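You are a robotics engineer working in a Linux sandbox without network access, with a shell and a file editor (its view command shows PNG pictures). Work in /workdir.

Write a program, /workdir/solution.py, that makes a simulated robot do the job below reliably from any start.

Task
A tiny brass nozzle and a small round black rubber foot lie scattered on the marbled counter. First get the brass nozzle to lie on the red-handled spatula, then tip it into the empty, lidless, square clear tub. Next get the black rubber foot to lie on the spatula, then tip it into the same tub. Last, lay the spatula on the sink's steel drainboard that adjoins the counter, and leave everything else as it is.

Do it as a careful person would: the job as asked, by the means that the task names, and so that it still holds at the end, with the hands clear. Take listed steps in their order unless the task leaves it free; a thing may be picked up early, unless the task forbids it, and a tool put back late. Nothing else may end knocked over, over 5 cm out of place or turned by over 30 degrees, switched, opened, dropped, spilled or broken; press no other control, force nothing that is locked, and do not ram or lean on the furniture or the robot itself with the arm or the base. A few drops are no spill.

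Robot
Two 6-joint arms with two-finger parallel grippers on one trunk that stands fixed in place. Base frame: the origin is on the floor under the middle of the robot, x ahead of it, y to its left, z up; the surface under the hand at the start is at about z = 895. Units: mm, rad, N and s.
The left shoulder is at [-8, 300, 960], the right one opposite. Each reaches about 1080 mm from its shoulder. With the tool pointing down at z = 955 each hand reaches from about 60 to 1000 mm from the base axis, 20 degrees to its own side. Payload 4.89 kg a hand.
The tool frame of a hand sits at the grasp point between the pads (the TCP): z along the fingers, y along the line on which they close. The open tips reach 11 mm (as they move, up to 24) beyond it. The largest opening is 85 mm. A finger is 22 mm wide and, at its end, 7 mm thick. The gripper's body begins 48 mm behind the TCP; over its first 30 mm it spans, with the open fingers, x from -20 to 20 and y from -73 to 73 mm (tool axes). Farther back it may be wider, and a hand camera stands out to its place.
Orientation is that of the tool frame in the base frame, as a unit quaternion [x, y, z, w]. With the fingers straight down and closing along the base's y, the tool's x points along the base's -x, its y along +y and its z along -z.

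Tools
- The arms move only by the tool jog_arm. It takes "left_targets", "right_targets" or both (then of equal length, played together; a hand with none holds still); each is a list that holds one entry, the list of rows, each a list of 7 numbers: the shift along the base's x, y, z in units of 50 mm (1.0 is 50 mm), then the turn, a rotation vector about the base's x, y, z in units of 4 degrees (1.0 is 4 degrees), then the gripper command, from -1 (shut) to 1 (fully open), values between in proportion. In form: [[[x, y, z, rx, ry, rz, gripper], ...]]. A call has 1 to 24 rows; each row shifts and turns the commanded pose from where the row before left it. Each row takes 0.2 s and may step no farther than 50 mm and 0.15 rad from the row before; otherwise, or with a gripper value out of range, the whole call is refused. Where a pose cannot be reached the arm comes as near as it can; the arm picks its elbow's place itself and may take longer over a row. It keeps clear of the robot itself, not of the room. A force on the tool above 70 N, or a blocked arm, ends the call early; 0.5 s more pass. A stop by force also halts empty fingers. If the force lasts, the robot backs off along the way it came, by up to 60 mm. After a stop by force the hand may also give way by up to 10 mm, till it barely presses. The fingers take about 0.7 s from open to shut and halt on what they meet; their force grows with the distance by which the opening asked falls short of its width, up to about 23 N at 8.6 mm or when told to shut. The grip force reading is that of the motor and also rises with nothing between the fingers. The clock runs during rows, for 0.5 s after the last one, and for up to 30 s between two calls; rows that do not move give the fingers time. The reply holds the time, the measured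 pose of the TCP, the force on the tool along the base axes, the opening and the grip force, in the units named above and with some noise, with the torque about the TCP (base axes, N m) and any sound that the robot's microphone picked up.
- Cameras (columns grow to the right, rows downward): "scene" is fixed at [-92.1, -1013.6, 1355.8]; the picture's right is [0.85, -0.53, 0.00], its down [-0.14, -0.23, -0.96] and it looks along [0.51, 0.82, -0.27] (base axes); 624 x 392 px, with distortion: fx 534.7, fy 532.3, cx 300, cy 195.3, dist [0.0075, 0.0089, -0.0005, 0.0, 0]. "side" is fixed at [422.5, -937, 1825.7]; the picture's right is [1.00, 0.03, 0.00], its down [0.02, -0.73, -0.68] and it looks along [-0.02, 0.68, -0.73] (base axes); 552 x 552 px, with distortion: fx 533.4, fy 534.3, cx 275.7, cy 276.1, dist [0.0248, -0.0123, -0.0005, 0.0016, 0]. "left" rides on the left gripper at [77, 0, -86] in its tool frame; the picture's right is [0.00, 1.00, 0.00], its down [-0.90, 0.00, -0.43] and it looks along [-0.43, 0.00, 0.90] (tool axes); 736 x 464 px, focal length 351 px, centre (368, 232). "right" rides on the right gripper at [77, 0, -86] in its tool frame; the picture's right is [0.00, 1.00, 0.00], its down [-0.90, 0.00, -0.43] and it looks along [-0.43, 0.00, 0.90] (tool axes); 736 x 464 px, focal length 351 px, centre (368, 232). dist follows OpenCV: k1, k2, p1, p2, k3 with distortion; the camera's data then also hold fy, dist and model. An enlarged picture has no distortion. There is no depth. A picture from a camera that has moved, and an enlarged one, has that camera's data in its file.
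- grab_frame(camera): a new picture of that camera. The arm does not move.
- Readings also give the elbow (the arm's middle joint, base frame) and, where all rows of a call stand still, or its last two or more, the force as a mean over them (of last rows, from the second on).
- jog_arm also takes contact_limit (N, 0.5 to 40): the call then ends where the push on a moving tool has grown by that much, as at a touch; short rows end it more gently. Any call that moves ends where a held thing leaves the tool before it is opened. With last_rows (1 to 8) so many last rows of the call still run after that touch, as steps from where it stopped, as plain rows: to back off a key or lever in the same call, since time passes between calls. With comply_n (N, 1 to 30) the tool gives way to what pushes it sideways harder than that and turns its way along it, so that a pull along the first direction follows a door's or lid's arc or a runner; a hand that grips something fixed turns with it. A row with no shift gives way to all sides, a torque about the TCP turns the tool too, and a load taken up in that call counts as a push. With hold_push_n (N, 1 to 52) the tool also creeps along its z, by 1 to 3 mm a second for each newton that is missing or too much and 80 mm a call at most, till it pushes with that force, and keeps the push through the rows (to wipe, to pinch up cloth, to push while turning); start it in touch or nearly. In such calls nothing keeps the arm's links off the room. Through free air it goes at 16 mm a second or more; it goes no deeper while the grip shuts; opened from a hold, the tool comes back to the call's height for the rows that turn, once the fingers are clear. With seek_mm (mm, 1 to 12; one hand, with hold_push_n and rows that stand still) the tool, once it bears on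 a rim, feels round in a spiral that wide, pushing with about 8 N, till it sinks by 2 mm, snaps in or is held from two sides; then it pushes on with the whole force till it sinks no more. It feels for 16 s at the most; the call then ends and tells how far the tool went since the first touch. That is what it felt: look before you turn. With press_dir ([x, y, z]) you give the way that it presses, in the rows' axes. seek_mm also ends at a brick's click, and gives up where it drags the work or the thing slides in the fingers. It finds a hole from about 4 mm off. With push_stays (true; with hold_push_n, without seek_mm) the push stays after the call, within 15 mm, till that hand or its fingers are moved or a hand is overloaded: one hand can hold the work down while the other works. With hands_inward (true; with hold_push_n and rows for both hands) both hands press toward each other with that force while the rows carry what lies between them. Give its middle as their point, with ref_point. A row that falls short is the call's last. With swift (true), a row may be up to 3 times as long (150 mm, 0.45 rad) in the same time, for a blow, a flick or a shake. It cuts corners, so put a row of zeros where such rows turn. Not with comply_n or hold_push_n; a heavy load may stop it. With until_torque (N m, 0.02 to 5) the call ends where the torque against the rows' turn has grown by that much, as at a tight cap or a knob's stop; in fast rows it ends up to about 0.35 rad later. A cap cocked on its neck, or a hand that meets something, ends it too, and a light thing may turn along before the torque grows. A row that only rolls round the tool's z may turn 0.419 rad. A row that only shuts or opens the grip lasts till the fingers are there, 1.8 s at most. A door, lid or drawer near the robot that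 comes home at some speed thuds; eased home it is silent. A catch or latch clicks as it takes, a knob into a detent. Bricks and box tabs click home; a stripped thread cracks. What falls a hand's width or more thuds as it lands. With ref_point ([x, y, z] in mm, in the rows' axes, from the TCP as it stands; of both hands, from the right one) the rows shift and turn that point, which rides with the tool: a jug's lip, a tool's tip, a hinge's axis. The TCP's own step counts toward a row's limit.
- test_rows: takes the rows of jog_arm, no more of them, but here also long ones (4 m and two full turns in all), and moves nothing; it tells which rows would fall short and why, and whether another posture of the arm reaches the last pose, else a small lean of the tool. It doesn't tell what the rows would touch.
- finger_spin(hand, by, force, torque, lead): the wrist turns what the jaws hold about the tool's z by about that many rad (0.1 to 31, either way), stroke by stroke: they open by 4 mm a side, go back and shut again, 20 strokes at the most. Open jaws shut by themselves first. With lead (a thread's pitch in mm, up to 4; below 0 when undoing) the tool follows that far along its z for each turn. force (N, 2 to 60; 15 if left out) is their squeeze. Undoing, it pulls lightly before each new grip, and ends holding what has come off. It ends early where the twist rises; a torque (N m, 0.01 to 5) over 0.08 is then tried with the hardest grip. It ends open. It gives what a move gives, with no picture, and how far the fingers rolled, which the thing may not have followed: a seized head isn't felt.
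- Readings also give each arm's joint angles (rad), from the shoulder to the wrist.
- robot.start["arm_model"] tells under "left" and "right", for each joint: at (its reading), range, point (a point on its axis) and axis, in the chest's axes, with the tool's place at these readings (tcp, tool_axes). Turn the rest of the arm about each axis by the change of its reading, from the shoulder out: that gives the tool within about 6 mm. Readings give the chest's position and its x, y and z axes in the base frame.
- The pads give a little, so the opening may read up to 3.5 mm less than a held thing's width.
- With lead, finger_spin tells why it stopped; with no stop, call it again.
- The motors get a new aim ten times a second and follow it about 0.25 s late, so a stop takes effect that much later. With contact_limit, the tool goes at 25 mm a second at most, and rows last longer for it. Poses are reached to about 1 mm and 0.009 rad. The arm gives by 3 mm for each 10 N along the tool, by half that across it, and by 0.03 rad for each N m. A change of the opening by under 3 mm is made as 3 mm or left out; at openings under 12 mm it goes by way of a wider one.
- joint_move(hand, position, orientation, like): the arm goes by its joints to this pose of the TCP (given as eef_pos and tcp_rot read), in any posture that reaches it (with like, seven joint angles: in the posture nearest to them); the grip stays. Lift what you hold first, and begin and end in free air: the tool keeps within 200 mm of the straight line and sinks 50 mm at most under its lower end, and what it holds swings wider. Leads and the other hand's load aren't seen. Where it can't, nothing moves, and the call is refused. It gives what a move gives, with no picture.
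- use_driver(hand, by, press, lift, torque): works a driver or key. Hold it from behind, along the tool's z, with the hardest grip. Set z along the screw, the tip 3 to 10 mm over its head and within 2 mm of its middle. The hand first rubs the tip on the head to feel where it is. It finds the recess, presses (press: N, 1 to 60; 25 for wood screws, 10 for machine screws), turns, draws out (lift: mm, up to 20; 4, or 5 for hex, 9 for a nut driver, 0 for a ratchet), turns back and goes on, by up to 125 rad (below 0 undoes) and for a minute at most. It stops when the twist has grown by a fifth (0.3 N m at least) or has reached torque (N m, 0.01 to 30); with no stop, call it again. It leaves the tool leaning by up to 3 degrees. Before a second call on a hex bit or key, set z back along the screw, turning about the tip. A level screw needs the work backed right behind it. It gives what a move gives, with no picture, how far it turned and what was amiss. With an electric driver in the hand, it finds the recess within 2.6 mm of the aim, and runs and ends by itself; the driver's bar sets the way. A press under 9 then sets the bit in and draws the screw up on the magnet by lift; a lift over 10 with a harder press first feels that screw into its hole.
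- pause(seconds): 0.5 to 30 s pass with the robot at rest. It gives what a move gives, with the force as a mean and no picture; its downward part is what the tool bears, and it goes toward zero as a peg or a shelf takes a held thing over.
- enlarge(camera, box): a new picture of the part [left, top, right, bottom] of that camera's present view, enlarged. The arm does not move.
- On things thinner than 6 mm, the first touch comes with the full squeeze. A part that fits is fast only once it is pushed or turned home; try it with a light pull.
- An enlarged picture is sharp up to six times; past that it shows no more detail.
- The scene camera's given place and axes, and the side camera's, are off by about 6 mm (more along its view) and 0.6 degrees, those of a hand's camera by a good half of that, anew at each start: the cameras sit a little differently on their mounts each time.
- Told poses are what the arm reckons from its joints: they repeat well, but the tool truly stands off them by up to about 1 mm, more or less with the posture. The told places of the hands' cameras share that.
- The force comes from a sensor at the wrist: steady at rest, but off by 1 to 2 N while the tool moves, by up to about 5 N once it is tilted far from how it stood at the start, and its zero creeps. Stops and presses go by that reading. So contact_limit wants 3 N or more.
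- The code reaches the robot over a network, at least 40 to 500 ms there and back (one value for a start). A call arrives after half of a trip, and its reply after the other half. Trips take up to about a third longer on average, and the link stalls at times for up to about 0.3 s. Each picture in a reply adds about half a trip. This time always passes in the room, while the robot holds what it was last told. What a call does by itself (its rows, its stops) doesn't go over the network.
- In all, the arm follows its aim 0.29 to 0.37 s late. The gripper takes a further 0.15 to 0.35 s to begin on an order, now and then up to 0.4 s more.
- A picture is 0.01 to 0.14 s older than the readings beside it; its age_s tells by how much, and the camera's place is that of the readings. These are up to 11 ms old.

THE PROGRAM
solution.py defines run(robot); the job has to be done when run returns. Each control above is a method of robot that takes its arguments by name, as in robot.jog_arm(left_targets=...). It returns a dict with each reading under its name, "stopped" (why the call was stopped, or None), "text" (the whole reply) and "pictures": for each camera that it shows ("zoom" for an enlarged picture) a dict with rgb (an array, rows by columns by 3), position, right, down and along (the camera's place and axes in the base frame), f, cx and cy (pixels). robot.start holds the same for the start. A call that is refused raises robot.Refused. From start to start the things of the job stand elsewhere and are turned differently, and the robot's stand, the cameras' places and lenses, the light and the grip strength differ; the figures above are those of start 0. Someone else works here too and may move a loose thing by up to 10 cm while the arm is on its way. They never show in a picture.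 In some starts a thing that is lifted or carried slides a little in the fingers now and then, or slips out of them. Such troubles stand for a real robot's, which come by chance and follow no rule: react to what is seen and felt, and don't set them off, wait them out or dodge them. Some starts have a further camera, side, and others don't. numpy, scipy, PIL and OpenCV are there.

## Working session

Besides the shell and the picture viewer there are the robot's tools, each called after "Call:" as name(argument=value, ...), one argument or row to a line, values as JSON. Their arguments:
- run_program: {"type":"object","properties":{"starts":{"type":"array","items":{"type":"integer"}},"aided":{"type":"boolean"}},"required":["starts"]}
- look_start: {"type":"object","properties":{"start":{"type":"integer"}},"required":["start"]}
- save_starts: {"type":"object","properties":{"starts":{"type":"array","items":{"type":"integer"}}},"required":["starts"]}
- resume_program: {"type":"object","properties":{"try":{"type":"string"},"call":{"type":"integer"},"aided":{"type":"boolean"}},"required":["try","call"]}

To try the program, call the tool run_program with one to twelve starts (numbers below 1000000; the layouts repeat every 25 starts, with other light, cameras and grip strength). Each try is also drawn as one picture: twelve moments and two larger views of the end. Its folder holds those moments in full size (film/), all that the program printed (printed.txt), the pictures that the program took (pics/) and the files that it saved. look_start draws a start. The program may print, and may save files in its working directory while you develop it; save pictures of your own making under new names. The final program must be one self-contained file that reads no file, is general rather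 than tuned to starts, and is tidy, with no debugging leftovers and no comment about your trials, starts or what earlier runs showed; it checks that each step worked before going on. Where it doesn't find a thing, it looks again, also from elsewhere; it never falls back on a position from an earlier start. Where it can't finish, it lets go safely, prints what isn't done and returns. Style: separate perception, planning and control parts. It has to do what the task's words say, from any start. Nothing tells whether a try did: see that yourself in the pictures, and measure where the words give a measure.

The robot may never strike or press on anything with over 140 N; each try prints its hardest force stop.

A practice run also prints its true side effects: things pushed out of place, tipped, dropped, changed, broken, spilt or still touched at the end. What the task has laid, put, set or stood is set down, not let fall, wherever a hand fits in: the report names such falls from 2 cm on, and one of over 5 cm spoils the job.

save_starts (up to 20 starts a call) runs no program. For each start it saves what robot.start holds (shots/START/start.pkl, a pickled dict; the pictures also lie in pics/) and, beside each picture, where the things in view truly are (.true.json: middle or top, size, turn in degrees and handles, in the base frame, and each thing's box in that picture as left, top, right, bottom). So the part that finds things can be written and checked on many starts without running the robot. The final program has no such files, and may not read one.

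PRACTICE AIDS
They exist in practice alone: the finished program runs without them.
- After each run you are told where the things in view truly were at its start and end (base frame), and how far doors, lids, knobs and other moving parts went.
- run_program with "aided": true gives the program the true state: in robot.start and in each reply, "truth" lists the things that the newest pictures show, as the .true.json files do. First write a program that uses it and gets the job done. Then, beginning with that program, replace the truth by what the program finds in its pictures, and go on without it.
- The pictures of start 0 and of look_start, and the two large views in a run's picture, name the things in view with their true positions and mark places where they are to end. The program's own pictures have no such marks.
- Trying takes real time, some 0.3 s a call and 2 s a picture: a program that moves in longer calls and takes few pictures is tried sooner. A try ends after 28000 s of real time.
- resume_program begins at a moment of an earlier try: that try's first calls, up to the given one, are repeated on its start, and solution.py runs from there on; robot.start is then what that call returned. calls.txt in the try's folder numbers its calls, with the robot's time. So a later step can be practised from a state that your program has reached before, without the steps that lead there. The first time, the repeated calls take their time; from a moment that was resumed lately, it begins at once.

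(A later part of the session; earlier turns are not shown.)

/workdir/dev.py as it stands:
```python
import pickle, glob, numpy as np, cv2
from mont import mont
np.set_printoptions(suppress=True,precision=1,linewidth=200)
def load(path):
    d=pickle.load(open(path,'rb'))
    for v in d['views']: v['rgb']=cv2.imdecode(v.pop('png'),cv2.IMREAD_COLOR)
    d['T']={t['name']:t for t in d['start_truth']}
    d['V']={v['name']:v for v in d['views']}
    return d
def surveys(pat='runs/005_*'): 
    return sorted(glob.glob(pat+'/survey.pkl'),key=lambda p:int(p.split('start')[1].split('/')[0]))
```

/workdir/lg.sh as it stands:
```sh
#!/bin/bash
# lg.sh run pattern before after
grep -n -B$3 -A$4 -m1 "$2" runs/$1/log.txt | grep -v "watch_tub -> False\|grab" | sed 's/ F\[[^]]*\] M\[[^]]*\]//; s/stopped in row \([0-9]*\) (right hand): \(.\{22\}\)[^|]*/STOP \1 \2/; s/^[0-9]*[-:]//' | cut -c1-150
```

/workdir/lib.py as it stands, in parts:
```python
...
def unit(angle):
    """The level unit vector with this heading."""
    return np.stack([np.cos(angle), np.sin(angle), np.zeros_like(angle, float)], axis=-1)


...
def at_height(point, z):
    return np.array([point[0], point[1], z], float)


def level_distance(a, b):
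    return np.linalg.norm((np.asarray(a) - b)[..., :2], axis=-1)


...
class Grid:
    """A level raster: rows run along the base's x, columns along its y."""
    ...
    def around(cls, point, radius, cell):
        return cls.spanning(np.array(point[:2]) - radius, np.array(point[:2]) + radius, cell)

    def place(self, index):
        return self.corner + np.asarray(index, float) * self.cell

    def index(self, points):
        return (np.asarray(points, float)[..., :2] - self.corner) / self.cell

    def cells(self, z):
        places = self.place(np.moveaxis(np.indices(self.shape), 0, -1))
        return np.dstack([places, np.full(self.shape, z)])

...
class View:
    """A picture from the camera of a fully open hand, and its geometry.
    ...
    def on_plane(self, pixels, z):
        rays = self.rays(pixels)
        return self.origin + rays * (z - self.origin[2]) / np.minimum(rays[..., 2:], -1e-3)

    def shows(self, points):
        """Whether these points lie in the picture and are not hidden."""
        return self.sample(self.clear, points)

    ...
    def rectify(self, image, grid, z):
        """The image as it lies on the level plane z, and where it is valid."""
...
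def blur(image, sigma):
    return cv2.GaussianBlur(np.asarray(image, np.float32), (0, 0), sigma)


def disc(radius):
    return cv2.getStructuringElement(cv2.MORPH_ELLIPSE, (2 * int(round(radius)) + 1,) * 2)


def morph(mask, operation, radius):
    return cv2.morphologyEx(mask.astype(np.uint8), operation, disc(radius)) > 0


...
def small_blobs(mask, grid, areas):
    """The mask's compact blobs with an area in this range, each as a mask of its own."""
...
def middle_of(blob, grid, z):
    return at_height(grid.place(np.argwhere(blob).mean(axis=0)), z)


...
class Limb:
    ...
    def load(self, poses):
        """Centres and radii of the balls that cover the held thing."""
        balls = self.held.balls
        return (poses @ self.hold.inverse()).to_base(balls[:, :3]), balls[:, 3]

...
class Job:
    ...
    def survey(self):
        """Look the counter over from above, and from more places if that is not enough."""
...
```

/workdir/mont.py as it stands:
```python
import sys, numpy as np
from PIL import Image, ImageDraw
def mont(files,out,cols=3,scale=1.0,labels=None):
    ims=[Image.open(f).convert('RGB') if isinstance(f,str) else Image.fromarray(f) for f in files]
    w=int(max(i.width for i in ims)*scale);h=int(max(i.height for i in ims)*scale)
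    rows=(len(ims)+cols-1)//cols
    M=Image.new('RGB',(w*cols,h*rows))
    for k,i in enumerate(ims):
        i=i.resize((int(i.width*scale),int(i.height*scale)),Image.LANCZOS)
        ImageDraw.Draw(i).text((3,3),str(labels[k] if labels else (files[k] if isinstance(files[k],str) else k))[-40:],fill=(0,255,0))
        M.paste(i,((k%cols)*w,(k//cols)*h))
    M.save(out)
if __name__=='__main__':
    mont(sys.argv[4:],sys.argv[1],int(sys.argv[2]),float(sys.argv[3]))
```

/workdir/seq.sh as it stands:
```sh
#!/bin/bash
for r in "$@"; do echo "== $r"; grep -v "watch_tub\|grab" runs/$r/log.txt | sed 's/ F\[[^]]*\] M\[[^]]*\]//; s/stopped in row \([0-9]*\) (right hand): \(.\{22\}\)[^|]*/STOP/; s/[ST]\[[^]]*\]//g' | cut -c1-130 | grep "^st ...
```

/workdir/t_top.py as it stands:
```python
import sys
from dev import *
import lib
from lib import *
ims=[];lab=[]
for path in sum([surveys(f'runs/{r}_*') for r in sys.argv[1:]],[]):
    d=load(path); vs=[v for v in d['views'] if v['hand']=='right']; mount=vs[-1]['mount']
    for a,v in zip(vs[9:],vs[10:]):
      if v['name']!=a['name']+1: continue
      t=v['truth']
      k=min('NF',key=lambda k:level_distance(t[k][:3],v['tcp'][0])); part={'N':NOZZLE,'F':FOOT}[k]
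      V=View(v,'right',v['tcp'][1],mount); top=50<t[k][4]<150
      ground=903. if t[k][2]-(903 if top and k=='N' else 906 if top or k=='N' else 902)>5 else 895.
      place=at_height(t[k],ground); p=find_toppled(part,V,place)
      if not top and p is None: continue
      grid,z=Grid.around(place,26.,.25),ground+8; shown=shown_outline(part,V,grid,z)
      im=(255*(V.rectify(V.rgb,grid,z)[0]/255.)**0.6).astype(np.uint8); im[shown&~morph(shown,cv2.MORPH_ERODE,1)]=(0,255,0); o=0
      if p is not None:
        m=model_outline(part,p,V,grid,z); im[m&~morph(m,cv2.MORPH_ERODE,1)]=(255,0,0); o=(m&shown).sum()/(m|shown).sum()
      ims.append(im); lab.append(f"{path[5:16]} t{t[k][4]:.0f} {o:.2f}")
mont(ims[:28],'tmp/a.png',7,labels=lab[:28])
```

```bash
cd /workdir && ./seq.sh 019_start{0,1,2,3,10,12,19,23} | cut -c1-2900; ./lg.sh 019_start12 "foot is not where" 16 22
```

```text
== 019_start0
start N[497 74 906 -58 0] F[ 685 -119 902 -106 0];pick brass nozzle;N[497 74 906 -57 1] ;N[ 488 -30 936 -154 44] ;N[ 466 -138 945 121 81] ;N[ 466 -142 946 117 82] ;N[ 464 -144 913 139 95] ;N[ 464 -143 915 139 95] ;N[ 461 -146 911 153 103] ;tip brass nozzle;N[ 459 -483 907 74 103] SOUND;pick rubber foot;F[ 689 -121 902 -104 0] ;F[ 689 -121 902 -104 1] ;F[ 585 -265 940 5 72] ;F[ 528 -345 945 51 94] ;F[ 528 -346 917 52 94] ;F[ 528 -346 919 52 94] ;F[ 515 -333 910 56 180] ;tip rubber foot; F[ 445 -481 1070 27 180] ;F[ 446 -481 1069 27 180] ;N[ 461 -477 907 57 103] F[ 452 -493 910 59 120] ;
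== 019_start1
start N[ 450 -222 906 102 0] F[ 618 -214 902 29 0];pick brass nozzle;N[ 458 -268 906 109 0] ;N[ 461 -289 906 110 0] ; pick SETBACK the fingers missed the brass nozzle;pick brass nozzle;N[ 461 -290 906 110 1] ;N[ 393 -369 946 169 72] ;N[ 383 -384 952 174 82] ;N[ 382 -384 913 173 84] ;N[ 382 -384 911 165 100] ;N[ 382 -384 913 165 100] ;N[ 382 -382 911 162 103] ;stand_up brass nozzle [ 386.8 -372.5 908.8] 78.0;pick brass nozzle;N[ 385 -385 911 -177 102] ;N[ 384 -385 911 -177 103] ;N[ 384 -384 911 -166 104] ;N[ 347 -203 938 -136 104] ;N[ 348 -203 903 -136 103] ;N[ 351 -200 903 -141 103] ;pick brass nozzle;N[ 351 -198 903 -132 101] ;N[ 351 -198 903 -134 103] ;N[ 350 -199 903 -135 103] ;N[ 376 -393 946 -165 103] ;N[ 377 -392 911 -166 103] ;N[ 376 -392 911 -165 103] ;stand_up brass nozzle [ 372.4 -382.9 908.8] 120.0;N[ 377 -391 911 -164 103] ;N[ 378 -396 949 162 179] ;N[ 379 -396 914 162 179] ;N[ 379 -396 914 162 180] ;tip brass nozzle;N[ 379 -396 914 163 180] ;N[ 581 -431 1077 124 180] ;N[ 582 -431 1077 124 180] ;N[ 579 -438 907 -111 103] ;pick rubber foot;F[ 623 -212 902 29 0] ; pick SETBACK something slipped out of the fingers;F[ 624 -212 902 29 0] ;pick rubber foot;F[ 627 -214 902 28 0] ;F[ 628 -213 902 28 1] ;F[ 390 -323 942 -2 1] ;F[ 389 -323 910 -2 1] ;F[ 389 -323 910 -2 0] ;tip rubber foot; F[ 389 -323 910 -1 0] ; F[ 586 -435 1071 -32 1] ; F[ 586 -435 1071 -32 0] ; F[ 612 -375 906 -3 0] ;
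== 019_start2
start N[374 -95 906 80 0] F[ 708 -139 902 -131 0];pick brass nozzle;N[391 -92 938 163 76] ;N[ 392 -93 940 -173 81] ;N[ 392 -93 905 -165 84] ;N[ 392 -93 907 -165 84] ;N[ 391 -99 903 -132 103] ;stand_up brass nozzle [ 397.6 -109.4 899.2] -54.0;N[ 391 -99 903 -131 103] ;N[ 482 -190 948 -161 174] ;N[ 492 -200 950 -165 176] ;N[ 493 -200 914 -166 176] ;N[ 493 -199 914 -166 180] ;tip brass nozzle;N[ 613 -372 1065 -120 176] ;N[ 614 -371 1075 -119 180] ;N[ 614 -371 1075 -119 180] ;N[ 667 -412 907 -36 103] SOUND;pick rubber foot;F[ 709 -141 902 -131 0] ;F[ 709 -141 902 -132 0] ;F[ 521 -234 940 -62 73] ;F[ 450 -268 948 -51 92] ;F[ 448 -267 917 -51 93] ;F[ 448 -267 919 -51 93] ;F[ 458 -252 910 -49 180] ;tip rubber foot; F[ 607 -352 1072 -4 180] ; F[ 608 -351 1072 -4 180] ; F[ 608 -352 1072 -4 180] ; F[ 628 -428 906 44 180] ;
== 019_start3
start N[ 453 -30 906 -133 0] F[536 45 902 -53 0]; pick SETBACK the spatula is not where it was;pick brass nozzle;N[ 453 -31 906 -133 1] ;N[ 443 -31 906 -134 0] ; put SETBACK something slipped out of the fingers;pick brass nozzle;N[ 443 -31 906 -134 1] ;N[ 649 -260 947 -164 1] ;N[ 649 -260 914 -164 1] ;N[ 649 -260 914 -164 0] ;tip brass nozzle;N[ 465 -437 1071 165 2] ;N[ 465 -437 1071 164 2] ;N[ 483 -500 907 38 103] ;pick rubber foot;F[539 50 902 -48 0] ;F[539 51 902 -48 0] ;F[542 47 902 -48 2] ;F[ 550 -193 938 -118 79] ;F[ 552 -252 944 -129 94] ;F[ 552 -251 917 -129 94] ;F[ 552 -251 919 -129 94] ;F[ 569 -258 910 -127 180] ;tip rubber foot;F[ 569 -259 910 -127 180] ; F[ 466 -463 1071 173 180] ; F[ 466 -464 1071 173 180] ;N[ 470 -510 907 -74 103] F[ 481 -491 906 175 180] SOUND;
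== 019_start10
start N[ 503 -234 906 -103 0] F[ 705 -190 902 34 0];pick brass nozzle;N[ 503 -234 906 -104 0] ;N[ 385 -134 943 -176 62] ;N[ 541 -251 944 143 82] ;N[ 541 -251 905 147 83] ;N[ 541 -251 907 147 83] ;N[ 547 -259 903 -40 103] ;stand_up brass nozzle [ 543.5 -269.9 901.7] -108.0;N[ 547 -259 903 -41 103] ;N[ 418 -188 951 -105 178] ;N[ 418 -188 914 -105 178] ;N[ 418 -187 914 -105 180] ;tip brass nozzle;N[ 417 -187 914 -106 180] ;N[ 707 -367 1077 -105 180] ;N[ 706 -368 1077 -105 180] ;N[ 706 -367 1077 -105 180] ;N[ 653 -336 907 20 103] SOUND;pick rubber foot;F[ 707 -192 902 34 0] ;F[ 707 -193 902 33 1] ;F[ 479 -176 953 111 64] ;F[ 487 -370 947 149 93] ;F[ 486 -368 917 150 93] ;F[ 486 -368 919 149 93] ;F[ 505 -350 906 128 119] ; F[ 505 -349 906 128 120] ; F[ 504 -348 906 127 120] ;stand_up rubber foot [ 498.2 -351.5 903.2] -144.0;pick rubber foot;F[ 505 -347 908 122 103] ;F[ 468 -323 943 152 103] ;F[ 467 -324 908 152 103] ;F[ 465 -327 906 155 119] ;pick rubber foot;F[ 467 -324 906 154 115] ;F[ 565 -497 949 136 96] ;F[ 566 -497 916 136 96] ;F[ 562 -501 914 140 120] ;stand_up rubber foot [ 557.5 -505.8 911.2] -132.0;pick rubber foot; F[ 564 -501 914 128 114] ;F[ 427 -407 941 127 109] ;F[ 428 -406 907 127 109] ;F[ 426 -408 906 130 120] ;pick rubber foot;F[ 429 -407 906 131 114] ;F[ 565 -498 949 128 106] ;F[ 566 -497 916 127 106] ;F[ 564 -498 914 134 119] ;stand_up rubber foot [ 558.2 -501.3 911.2] -150.0;pick rubber foot;F[ 564 -498 913 134 119] ;F[ 564 -498 914 134 119] ; F[ 566 -497 914 133 116] ;F[ 387 -446 940 128 105] ;F[ 387 -445 908 128 106] ;F[ 384 -447 906 134 119] ;pick rubber foot;F[ 387 -446 906 132 116] ;F[ 568 -498 949 129 108] ;F[ 567 -497 915 129 108] ;F[ 565 -499 914 134 119] ;stand_up rubber foot [ 559.5 -501.5 911.2] -150.0;pick rubber foot;F[ 565 -499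 914 134 120] ; F[ 568 -497 914 133 118] ; F[ 424 -446 941 100 111] ;F[ 425 -447 907 100 110] ;F[ 423 -447 906 104 120] ;stand_up rubber foot [ 416.1 -446.2 903.2] 180.0;F[ 422 -445 906 106 120] ;F[ 564 -493 948 109 177] ; F[ 564 -493 910 109 177] ;F[ 565 -493 910 109 180] ;tip rubber foot;F[ 565 -492 910 109 180] ; F[ 707 -366 1072 50 180] ;F[ 707 -366 1073 50 180] ;F[ 707 -367 1073 50 180] ;N[ 649 -341 907 94 103] F[ 662 -355 914 -169 76] ; F[ 662 -355 914 -169 77] ;
== 019_start12
start N[ 388 -169 906 6 0] F[706 -69 902 99 0];pick brass nozzle;N[ 388 -168 906 6 0] ;N[ 380 -168 906 7 0] ; put SETBACK something slipped out of the fingers;pick brass nozzle;N[ 379 -168 906 7 1] ;N[ 521 -310 949 -8 1] ;N[ 521 -310 914 -8 0] ;tip brass nozzle;N[ 686 -336 1077 18 0] ;N[ 685 -336 1076 18 0] ;N[ 687 -351 907 -166 103] SOUND;pick rubber foot;F[709 -69 902 99 0] ;F[710 -69 902 100 1] ;F[535 35 933 -1 69] ;F[589 -48 902 -53 180] ; put SETBACK something slipped out of the fingers;pick rubber foot;F[594 -62 902 -55 180] ; pick SETBACK the rubber foot is not where it was;pick rubber foot; pick SETBACK the rubber foot is not where it was;pick rubber foot; pick SETBACK the rubber foot is not where it was;pick rubber foot; pick SETBACK the rubber foot is not where it was;pick rubber foot; pick SETBACK the rubber foot is not where it was;pick rubber foot; pick SETBACK the rubber foot is not where it was;pick rubber foot; pick SETBACK the rubber foot is not where it was;
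== 019_start19
start N[ 346 -223 906 117 0] F[ 660 69 902 -147 0];pick brass nozzle;N[ 347 -222 906 117 1] ;N[ 344 -177 942 38 75] ;N[ 347 -205 944 23 81] ;N[ 347 -204 905 23 81] ;N[ 347 -204 905 20 83] ;N[ 347 -204 908 20 83] ;N[ 347 -211 903 -16 103] ;stand_up brass nozzle [ 350.9 -221.9 902.1] -78.0;N[ 348 -211 903 -27 103] ;N[452 -55 951 -89 179] ;N[452 -53 914 -89 179] ;N[451 -53 914 -89 180] ;tip brass nozzle;N[ 566 -279 1077 -120 180] ;N[ 615 -288 910 -13 0] SOUND;pick rubber foot;F[ 663 69 902 -138 0] ;F[ 664 69 902 -138 0] ;F[ 664 68 903 -139 3] ;F[ 630 2 940 -155 73] ;F[ 630 -80 946 -145 92] ;F[ 630 -79 917 -145 92] ;F[ 630 -79 919 -145 92] ;F[ 638 -105 907 -128 112] ; F[ 638 -105 907 -126 114] ; F[635 -94 902 -85 180] ;pick rubber foot;F[635 -94 902 -85 179] ;F[527 -15 947 -70 179] ;F[529 -14 910 -70 179] ;F[529 -14 910 -70 180] ;tip rubber foot; F[ 559 -282 1072 -144 180] ;N[ 614 -287 910 -14 0] F[ 612 -315 906 125 180] ;
== 019_start23
start N[ 539 -254 906 -129 0] F[694 24 902 71 0];pick brass nozzle;N[ 540 -254 906 -129 0] ;N[ 452 -46 948 -172 65] ;N[422 -39 951 93 81] ;N[421 -39 913 80 84] ;N[422 -40 911 -4 103] ;N[421 -40 913 -3 103] ;N[422 -41 911 -5 103] ;stand_up brass nozzle [431.9 -48.4 908.1] -42.0;N[423 -41 911 -5 103] ;N[411 -31 950 -65 178] ;N[412 -31 914 -66 178] ;N[412 -31 914 -66 180] ;tip brass nozzle;N[412 -31 914 -65 180] ;N[ 564 -388 1076 -180 180] ;N[ 514 -493 1076 157 180] ;N[ 489 -518 907 110 103] SOUND;pick rubber foot;F[697 26 902 71 0] ;F[698 26 902 71 0] ;F[698 28 902 71 2] ;F[649 92 935 -3 61] ;F[703 38 937 -19 92] ;F[702 36 909 -18 92] ;F[702 36 910 -19 92] ;F[694 19 902 53 180] ;N[ 489 -519 907 111 103] ;pick rubber foot;F[695 18 902 53 179] ;F[ 489 -296 946 22 179] ;F[ 491 -297 910 23 179] ;F[ 491 -297 910 23 180] ;tip rubber foot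; F[ 491 -298 910 23 180] ; F[ 506 -500 1073 -37 180] ; F[ 556 -530 906 -28 180] ;
  #108 237.0 jog_ r3 [ 631.9  -91.7 1055.7] [-45   8  -8] w85.2  |  
 sight rubber foot -> [589.1 -49.5 895.4] 0.0 
seek spatula
  #111 244.1 jog_ r23 [ 551.1 -457.4 1069.3] [120   0   0] w85.2  |  
 sight spatula -> [ 545.9 -447.7  895.4] 119.8 
pick rubber foot
  #113 248.7 jog_ r14 [589.4 -49.  949.3] [150   0   0] w85.2  | F[594 -62 902 -55 180] 
 sight rubber foot -> None 
 pick SETBACK the rubber foot is not where it was
recover
seek rubber foot
  #115 252.1 jog_ r8 [ 548.2   -8.6 1055.5] [135  -8   8] w85.2  |  
 sight rubber foot -> None 
search rubber foot 
  #117 257.6 jog_ r19 [ 598.8   -9.8 1200.1] [0 0 0] w85.2  |  
 watch_tub -> True [ 694.2 -301.2  895.4] 32.3
 search rubber foot -> [ 612.3 -102.9  895.4] 0.0 
  #119 262.7 jog_ r13 [ 611.7 -162.  1055.4] [-90   0 -12] w85.2  |  
 sight rubber foot -> [ 612.2 -100.7  895.4] 0.0 
seek spatula
  #122 269.9 jog_ r24 [ 559.  -414.7 1066.9] [90  0 -2] w85.2  |  
  #123 271.6 jog_ r4 [ 550.  -456.3 1069.7] [120   0   0] w85.2  |  
```

```bash
cd /workdir && python3 t_top.py 019; grep -n -A4 "^pick rubber" runs/019_start12/log.txt | grep "grab\|sight" | cut -c1-100 | tail -8; cat > t_s12.py <<'EOF'
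from dev import *
from lib import *
d=load('runs/019_start12/survey.pkl'); ims=[]
names=[n for n in d['V'] if n>=114 and d['V'][n]['tcp'][0][2]<960][:2]+[116]
for n in names:
    v=d['V'][n]; ims.append(cv2.resize(v['rgb'],None,fx=.7,fy=.7)); print(n,v['truth']['F'])
mont(ims,'tmp/b.png',3)
EOF
python3 t_s12.py
```

```text
291-  #156 338.1 grab r0 [611.5 -99.9 948.3] [150   0   0] w85.2 F M  |  
293- sight rubber foot -> None 
321-  #169 365.4 grab r0 [612.3 -99.6 948.1] [150   0   0] w85.2 F M  |  
323- sight rubber foot -> None 
351-  #182 392.7 grab r0 [ 611.  -101.6  948.5] [150   0   0] w85.2 F M  |  
353- sight rubber foot -> None 
381-  #195 420.2 grab r0 [ 611.2 -100.6  948.7] [150   0   0] w85.2 F M  |  
383- sight rubber foot -> None 
114 [609. -99. 902. -57. 180.]
126 [609. -99. 902. -57. 180.]
116 [609. -99. 902. -57. 180.]
```

View /workdir/tmp/a.png

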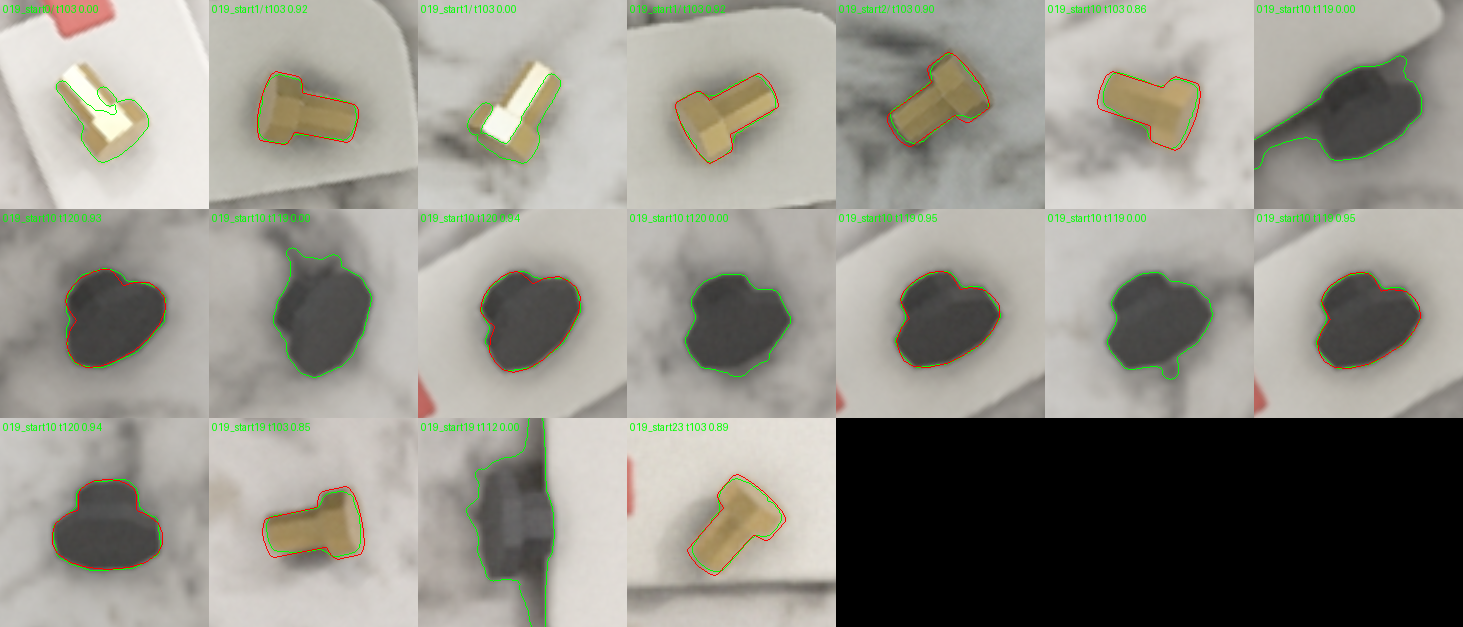

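View /workdir/tmp/b.png

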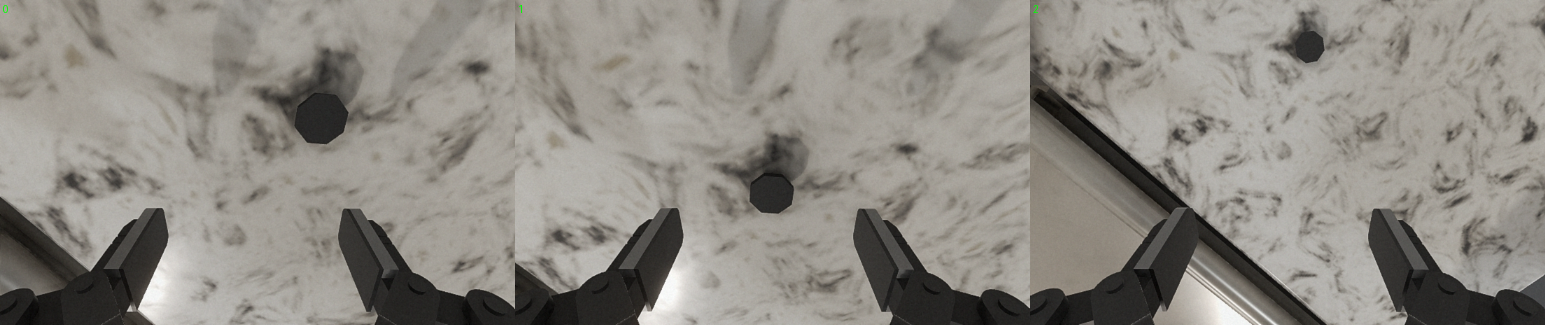

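```bash
cd /workdir && cat > t_foot3.py <<'EOF'
# collect rectified shade images with the foot's true place (or none), for tuning the finder
import sys,pickle
from dev import *
from lib import *
out=[]; rng=np.random.default_rng(0)
for path in sum([surveys(f'runs/{r}_*') for r in sys.argv[2:]],[]):
    d=load(path); vs=[v for v in d['views'] if v['hand']=='right']; mount=vs[-1]['mount']; seen=set()
    left=d['T']['clean side drainboard']; left=(left.get('centre') or left.get('top'))[1]-442+140
    for v in vs:
        t=v['truth']
        if 'F' not in t or t['F'][2]>916 or t['S'][2]>905: continue
        key=tuple((v['tcp'][0]/25).round())+tuple(t['F'][:2]//10)
        if key in seen: continue
        seen.add(key)
        V=View(v,'right',v['tcp'][1],mount); grid=Grid.around(V.on_plane(V.centre,895.),300.,1.25)
        rgb,valid=V.rectify(V.rgb,grid,900.)
        c=grid.cells(895.); on=(c[...,0]>240)&(c[...,0]<822)&(c[...,1]<left-10)
        shown=V.shows(t['F'][None,:3]+[[0,0,0],[17,0,0],[-17,0,0],[0,17,0],[0,-17,0]]).all()
        out.append(dict(rgb=rgb.round().astype(np.uint8),valid=valid,on=on,grid=grid,F=t['F'],shown=shown,intub=level_distance(t['T'][:3],t['F'][:3])<85,T=t['T'],path=path,name=v['name'],origin=V.origin))
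pickle.dump(out,open(sys.argv[1],'wb')); print(len(out))
EOF
python3 t_foot3.py tmp/fa.pkl 012 019 & python3 t_foot3.py tmp/fb.pkl 009 018 016; wait; ls -la tmp/f[ab].pkl; free -g | head -2
```

```text
643
730
-rw-r--r-- 1 agent agent 744082023 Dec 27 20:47 tmp/fa.pkl
-rw-r--r-- 1 agent agent 844755450 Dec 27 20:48 tmp/fb.pkl
               total        used        free      shared  buff/cache   available
Mem:               3           0           1           0           1           3
```

```bash
cd /workdir && cat > t_foot4.py <<'EOF'
import pickle
from dev import *
from lib import *
P=[]
for f in ('tmp/fa.pkl','tmp/fb.pkl'):
    D=pickle.load(open(f,'rb'))
    for o in D:
        g=o['grid']; shade=np.log(o['rgb'].max(2)+6.).astype(np.float32)
        white = blur(cv2.dilate(blur(shade, 3 / g.cell), disc(24 / g.cell)), 8 / g.cell)
        core=cv2.erode(blur((white-shade)*o['valid'],1.0),disc(6/g.cell))
        Fi=g.index(o['F']); peaks=np.argwhere((core==cv2.dilate(core,disc(14)))&(core>0.55)&o['on'])
        items=[(p,False) for p in peaks if np.linalg.norm(p-Fi)*g.cell>30]
        if o['shown'] and (Fi>45).all() and (Fi<np.array(g.shape)-45).all(): items.append((Fi.round().astype(int),True))
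        for p,true in items:
            if (p<45).any() or (p>np.array(g.shape)-46).any(): continue
            s=np.s_[p[0]-45:p[0]+46,p[1]-45:p[1]+46]; pl=g.place(p)
            P.append(dict(rgb=o['rgb'][s].copy(),white=white[s].astype(np.float16),valid=o['valid'][s].copy(),true=true,F=o['F'],off=Fi-p,intub=level_distance(o['T'][:3],pl[None].repeat(1,0)@np.eye(2,3))[0]<90,path=o['path'],name=o['name'],place=pl,origin=o['origin']))
    del D
pickle.dump(P,open('tmp/footp.pkl','wb')); print(len(P),sum(p['true'] for p in P))
EOF
python3 t_foot4.py && rm tmp/fa.pkl tmp/fb.pkl; ls -la tmp/footp.pkl
```

```text
4909 584
-rw-r--r-- 1 agent agent 245229498 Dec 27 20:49 tmp/footp.pkl
```

```bash
cd /workdir && cat > t_foot5.py <<'EOF'
import pickle,sys
from dev import *
from lib import *
np.set_printoptions(precision=2)
P=[p for p in pickle.load(open('tmp/footp.pkl','rb')) if not p['intub']]; g=Grid(np.array([-45*1.25]*2),(91,91),1.25); rng=np.random.default_rng(0)
def old(shade,white,valid):
    mask = morph((white - shade > 0.8) & valid, cv2.MORPH_OPEN, 3 / g.cell); found = []
    for blob in small_blobs(mask, g, (160, 1100)):
        inner, outer = (morph(blob, cv2.MORPH_DILATE, reach / g.cell) for reach in (2, 6))
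        black = np.median(shade[morph(blob, cv2.MORPH_ERODE, 1)])
        contrast = np.median(white[blob]) + np.percentile(shade[outer & ~inner], 25) - 2 * black
        if valid[inner].all(): found.append((middle_of(blob, g, 0)[:2], contrast))
    return found
def make(R,drop,q,lo=160):
  def new(shade,white,valid):
    core=cv2.morphologyEx((white-shade)*valid,cv2.MORPH_OPEN,disc(R/g.cell)); found=[]
    mask=core>np.maximum(cv2.dilate(core,disc(20/g.cell))-drop,0.7)
    for blob in small_blobs(mask, g, (lo, 1100)):
        inner, outer = (morph(blob, cv2.MORPH_DILATE, reach / g.cell) for reach in (3, 7))
        black = np.median(shade[morph(blob, cv2.MORPH_ERODE, 1)])
        contrast = np.median(white[blob]) + np.percentile(shade[outer & ~inner], q) - 2 * black
        if valid[inner].all(): found.append((middle_of(blob, g, 0)[:2], contrast))
    return found
  return new
sh=lambda p:np.log(p['rgb'].max(2)+6.).astype(np.float32)
true=[p for p in P if p['true']]; false=[p for p in P if not p['true']]
# synthetic: paste a real foot (with its shadow) beside a dark blot
def depth(p): return (p['white'].astype(np.float32)-sh(p))
blots=[p for p in false if p['valid'].all() and 0.55<cv2.erode(depth(p),disc(4))[43:48,43:48].max()<1.1 and (depth(p)>0.7).mean()<0.12]
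syn=[]
for _ in range(400):
    a=true[rng.integers(len(true))]; b=blots[rng.integers(len(blots))]
    d=depth(a); alpha=np.clip((d-0.25)/0.5,0,1)*morph(morph(d>0.8,cv2.MORPH_OPEN,4),cv2.MORPH_DILATE,2); alpha*=np.hypot(*(np.indices((91,91))-45))<17
    if alpha.sum()<200: continue
    off=(unit(rng.uniform(0,7))[:2]*rng.uniform(10,18)).round().astype(int); so=(unit(rng.uniform(0,7))[:2]*7).astype(int)
    roll=lambda x,o:np.roll(x,tuple(o),(0,1)); w=b['white'].astype(np.float32)
    lin=np.exp(sh(b))*(1-0.25*blur(roll(alpha,off+so),1.5)); A=roll(alpha,off)
    lin=lin*(1-A)+A*np.exp(w-roll(np.maximum(d,np.median(d[alpha>.9])*0.85),off))
    syn.append((np.log(lin).astype(np.float32),w,b['valid'],(a['off']+off)*1.25))
print(len(true),len(false),len(blots),len(syn))
if __name__=='__main__':
  for name,f in [('old',old)]+[(str(a),make(*a)) for a in ((5,.3,25),(6,.3,40),(7,.3,40),(7,.2,40),(7,.3,50),(7,.4,50))]:
    def best(fd,c,r): 
        x=[(s,np.linalg.norm(p-c)) for p,s in fd if np.linalg.norm(p-c)<r]; return max(x) if x else (0,np.nan)
    T=np.array([best(f(sh(p),p['white'].astype(np.float32),p['valid']),p['off']*1.25,12) for p in true])
    F=np.array([best(f(sh(p),p['white'].astype(np.float32),p['valid']),0,25)[0] for p in false])
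    S=np.array([best(f(*s[:3]),s[3],12) for s in syn])
    print(name,'true',np.percentile(T[:,0],[0,.5,1,2,5,50]),'err',np.nanpercentile(T[:,1],[50,95,100]),'false',np.sort(F)[[-100,-50,-20,-10,-5,-1]],'syn',np.percentile(S[:,0],[1,5,10,25,50]),np.nanpercentile(S[:,1],[50,95]))
EOF
python3 t_foot5.py
```

```text
494 4301 593 400
old true [0.   0.   0.   0.   2.18 2.63] err [ 1.71  6.11 11.9 ] false [1.78 1.83 1.88 1.92 1.96 2.22] syn [0.   0.   0.   0.   2.19] [4.18 8.46]
(5, 0.3, 25) true [0.   0.   0.   1.93 2.15 2.62] err [ 1.84  7.33 11.87] false [1.79 1.88 2.02 2.54 2.76 2.91] syn [1.55 1.92 1.98 2.12 2.29] [2.4  7.28]
(6, 0.3, 40) true [0.   0.   0.   2.11 2.33 2.7 ] err [ 1.76  6.58 11.83] false [1.77 1.86 2.07 2.47 2.77 3.3 ] syn [1.95 2.09 2.17 2.31 2.5 ] [2.42 6.41]
(7, 0.3, 40) true [0.   0.   0.   2.12 2.33 2.7 ] err [ 1.74  6.41 11.96] false [1.75 1.86 2.04 2.27 2.8  3.32] syn [1.94 2.1  2.18 2.32 2.5 ] [2.23 6.12]
(7, 0.2, 40) true [0.   0.   0.   2.08 2.31 2.69] err [ 1.71  6.3  11.91] false [1.81 1.96 2.17 2.62 2.78 3.32] syn [2.03 2.1  2.18 2.32 2.5 ] [2.19 5.95]
(7, 0.3, 50) true [0.   0.   0.   2.2  2.37 2.73] err [ 1.74  6.41 11.96] false [1.83 1.93 2.08 2.33 2.84 3.39] syn [2.09 2.19 2.26 2.42 2.59] [2.23 6.12]
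(7, 0.4, 50) true [0.   0.   0.   2.22 2.37 2.73] err [ 1.76  6.28 11.92] false [1.83 1.91 2.03 2.31 2.78 3.39] syn [0.   2.17 2.24 2.39 2.58] [2.48 6.55]
```

```bash
cd /workdir && cat > t_foot6.py <<'EOF'
from t_foot5 import *
f=make(7,.3,50); ims=[]; lab=[]
def best(p,c,r):
    x=[s for q,s in f(sh(p),p['white'].astype(np.float32),p['valid']) if np.linalg.norm(q-c)<r]; return max(x) if x else 0
F=[best(p,0,25) for p in false]; T=[best(p,p['off']*1.25,12) for p in true]
for L,S,idx in ((false,F,np.argsort(F)[::-1][:24]),(true,T,np.argsort(T)[:16])):
  for i in idx:
    p=L[i]; ims.append(cv2.resize(p['rgb']*(0.6+0.4*p['valid'][...,None]),None,fx=2,fy=2).astype(np.uint8)); lab.append(f"{'T' if p['true'] else 'f'}{S[i]:.2f} {p['place'].round()} {level_distance(p['origin'],at_height(p['place'],0)):.0f}")
mont(ims,'tmp/a.png',8,labels=lab)
EOF
python3 t_foot6.py
```

```text
494 4301 593 400
```

View /workdir/tmp/a.png

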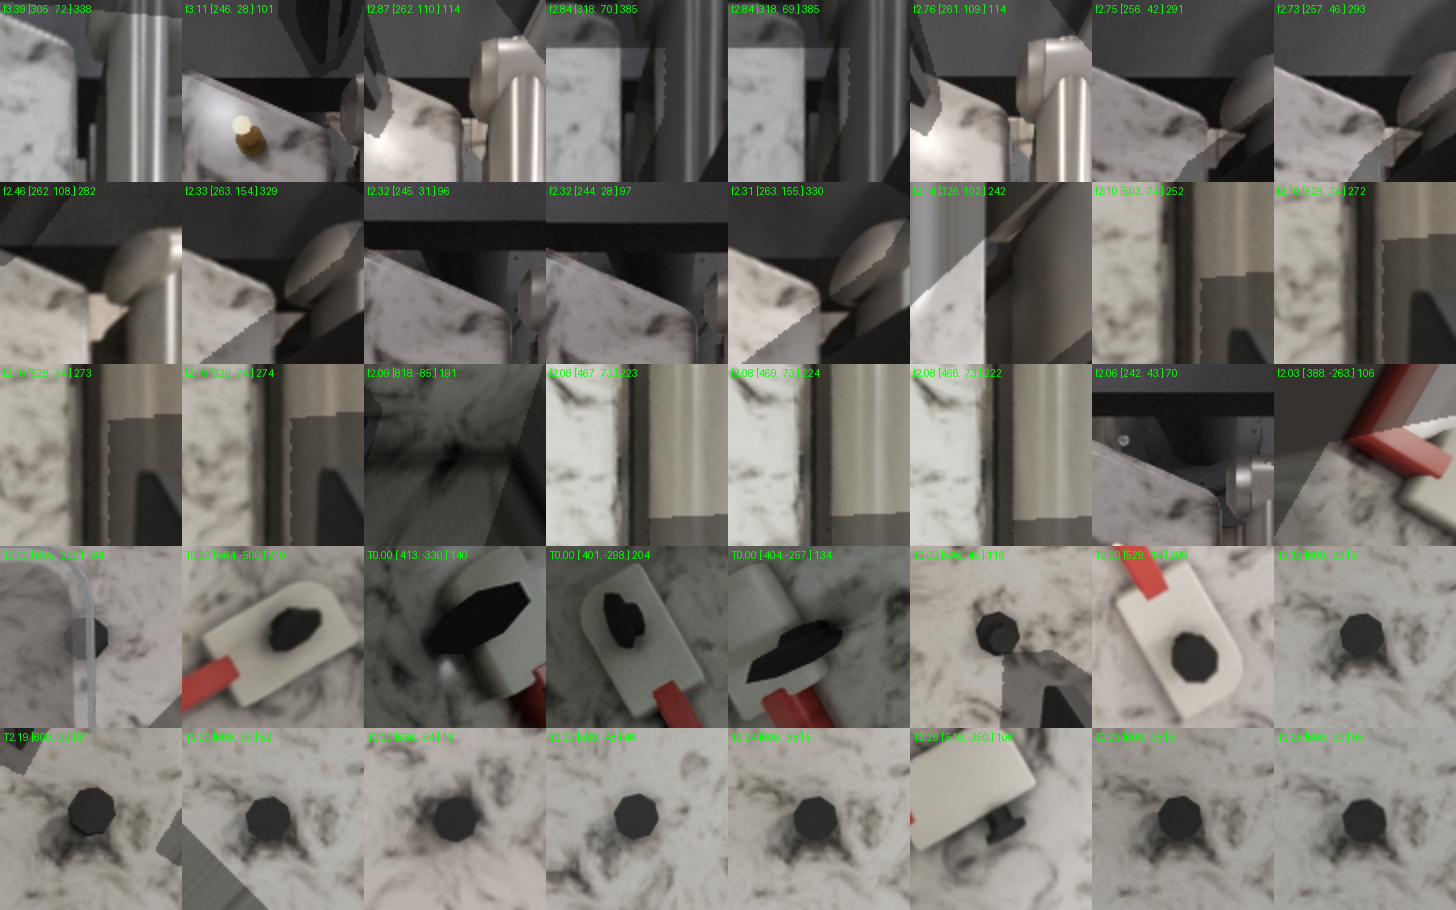

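```bash
cd /workdir && cat > t_foot7.py <<'EOF'
from t_foot5 import *
def feats(shade,white,valid):
    core=cv2.morphologyEx((white-shade)*valid,cv2.MORPH_OPEN,disc(7/g.cell)); found=[]
    mask=core>np.maximum(cv2.dilate(core,disc(20/g.cell))-0.3,0.7)
    for blob in small_blobs(mask, g, (160, 1100)):
        D=lambda r:morph(blob, cv2.MORPH_DILATE, r / g.cell)
        if not valid[D(3)].all(): continue
        black = np.median(shade[morph(blob, cv2.MORPH_ERODE, 1)])
        near=shade[D(4)&~D(1.3)]-black; mid=shade[D(7)&~D(3)]-black; far=shade[D(16)&~D(9)]-black
        found.append((middle_of(blob, g, 0)[:2], [np.median(white[blob])-black,np.median(near),np.median(mid),np.percentile(mid,25),np.percentile(far,15),np.percentile(far,25),np.subtract(*np.percentile(shade[blob],[75,25])),blob.sum()*g.cell**2/500]))
    return found
def pick(fd,c,r):
    x=[f for p,f in fd if np.linalg.norm(p-c)<r]; return x[:1]
A=lambda p:(sh(p),p['white'].astype(np.float32),p['valid'])
T=np.array(sum([pick(feats(*A(p)),p['off']*1.25,12) for p in true],[]))
S=np.array(sum([pick(feats(*s[:3]),s[3],12) for s in syn],[]))
FF=[(f,p) for p in false for f in pick(feats(*A(p)),0,25)]; F=np.array([f for f,_ in FF])
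pickle.dump((T,S,F,[p['place'] for _,p in FF]),open('tmp/feat.pkl','wb'))
print('depth near mid mid25 far15 far25 iqr area')
for n,x in (('T',T),('S',S),('F',F)): print(n,len(x)); print(np.percentile(x,[0,1,5,50,95,99,100],axis=0))
for name,sc in (('d+mid',lambda x:x[:,0]+x[:,2]),('d+near',lambda x:x[:,0]+x[:,1]),('d+min(mid,far25)',lambda x:x[:,0]+np.minimum(x[:,2],x[:,5])),('d+min(near,far25)',lambda x:x[:,0]+np.minimum(x[:,1],x[:,5])),('near+far25',lambda x:x[:,1]+x[:,5]),('min(near,far25)',lambda x:np.minimum(x[:,1],x[:,5])),('min(near,far25+.1)',lambda x:np.minimum(x[:,1],x[:,5]+.1)),('min(mid,far25)',lambda x:np.minimum(x[:,2],x[:,5]))):
    print(name,'T',np.percentile(sc(T),[0,.5,1,2,5]),'S',np.percentile(sc(S),[0,1,5,10]),'F',np.sort(sc(F))[[-50,-20,-10,-5,-2,-1]])
EOF
python3 t_foot7.py
```

```text
494 4301 593 400
depth near mid mid25 far15 far25 iqr area
T 487
[[1.19 0.68 0.9  0.56 0.71 0.84 0.03 0.57]
 [1.24 0.84 0.97 0.67 0.88 1.   0.04 0.63]
 [1.28 0.94 1.1  0.92 1.05 1.13 0.06 0.87]
 [1.45 1.18 1.28 1.19 1.27 1.33 0.23 1.06]
 [1.71 1.44 1.55 1.47 1.52 1.56 0.45 1.29]
 [1.83 1.54 1.64 1.58 1.65 1.72 0.55 1.76]
 [1.92 1.59 1.71 1.67 1.77 1.82 0.69 1.94]]
S 397
[[1.2  0.46 0.69 0.15 0.18 0.52 0.03 0.7 ]
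 [1.21 0.65 0.79 0.49 0.22 0.61 0.07 0.86]
 [1.28 0.75 0.88 0.57 0.53 0.79 0.12 1.07]
 [1.46 1.02 1.15 0.85 0.93 1.08 0.25 1.26]
 [1.7  1.32 1.46 1.2  1.31 1.43 0.43 1.58]
 [1.8  1.45 1.6  1.34 1.45 1.55 0.54 1.69]
 [1.88 1.55 1.66 1.39 1.56 1.63 0.64 1.85]]
F 311
[[ 0.76  0.    0.   -0.12 -0.25 -0.06  0.03  0.33]
 [ 0.84  0.15  0.26  0.   -0.12 -0.01  0.06  0.38]
 [ 0.89  0.28  0.39  0.07  0.04  0.3   0.1   0.38]
 [ 1.11  0.41  0.61  0.35  0.52  0.66  0.2   0.47]
 [ 1.33  0.67  0.79  0.57  0.7   0.84  0.45  1.26]
 [ 1.82  0.94  1.05  0.67  0.83  1.03  0.54  1.58]
 [ 2.    1.31  1.39  1.21  1.09  1.27  0.62  1.95]]
d+mid T [2.18 2.2  2.24 2.3  2.4 ] S [1.99 2.12 2.2  2.27] F [1.93 2.08 2.33 2.84 3.11 3.39]
d+near T [2.01 2.04 2.12 2.16 2.28] S [1.8  1.97 2.07 2.15] F [1.76 1.99 2.27 2.73 2.74 3.31]
d+min(mid,far25) T [2.07 2.2  2.22 2.28 2.39] S [1.75 1.97 2.11 2.2 ] F [1.89 2.   2.25 2.79 3.04 3.27]
d+min(near,far25) T [2.01 2.04 2.08 2.16 2.28] S [1.75 1.96 2.03 2.1 ] F [1.76 1.95 2.25 2.73 2.74 3.27]
near+far25 T [1.73 1.76 1.83 1.97 2.11] S [1.09 1.47 1.58 1.69] F [1.27 1.4  1.52 1.95 1.97 2.58]
min(near,far25) T [0.68 0.78 0.84 0.86 0.94] S [0.46 0.6  0.7  0.76] F [0.58 0.65 0.76 0.91 0.98 1.27]
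min(near,far25+.1) T [0.68 0.78 0.84 0.87 0.94] S [0.46 0.63 0.72 0.79] F [0.58 0.65 0.76 0.91 0.98 1.31]
min(mid,far25) T [0.84 0.94 0.97 1.02 1.1 ] S [0.52 0.61 0.79 0.84] F [0.69 0.75 0.77 1.01 1.08 1.27]
```

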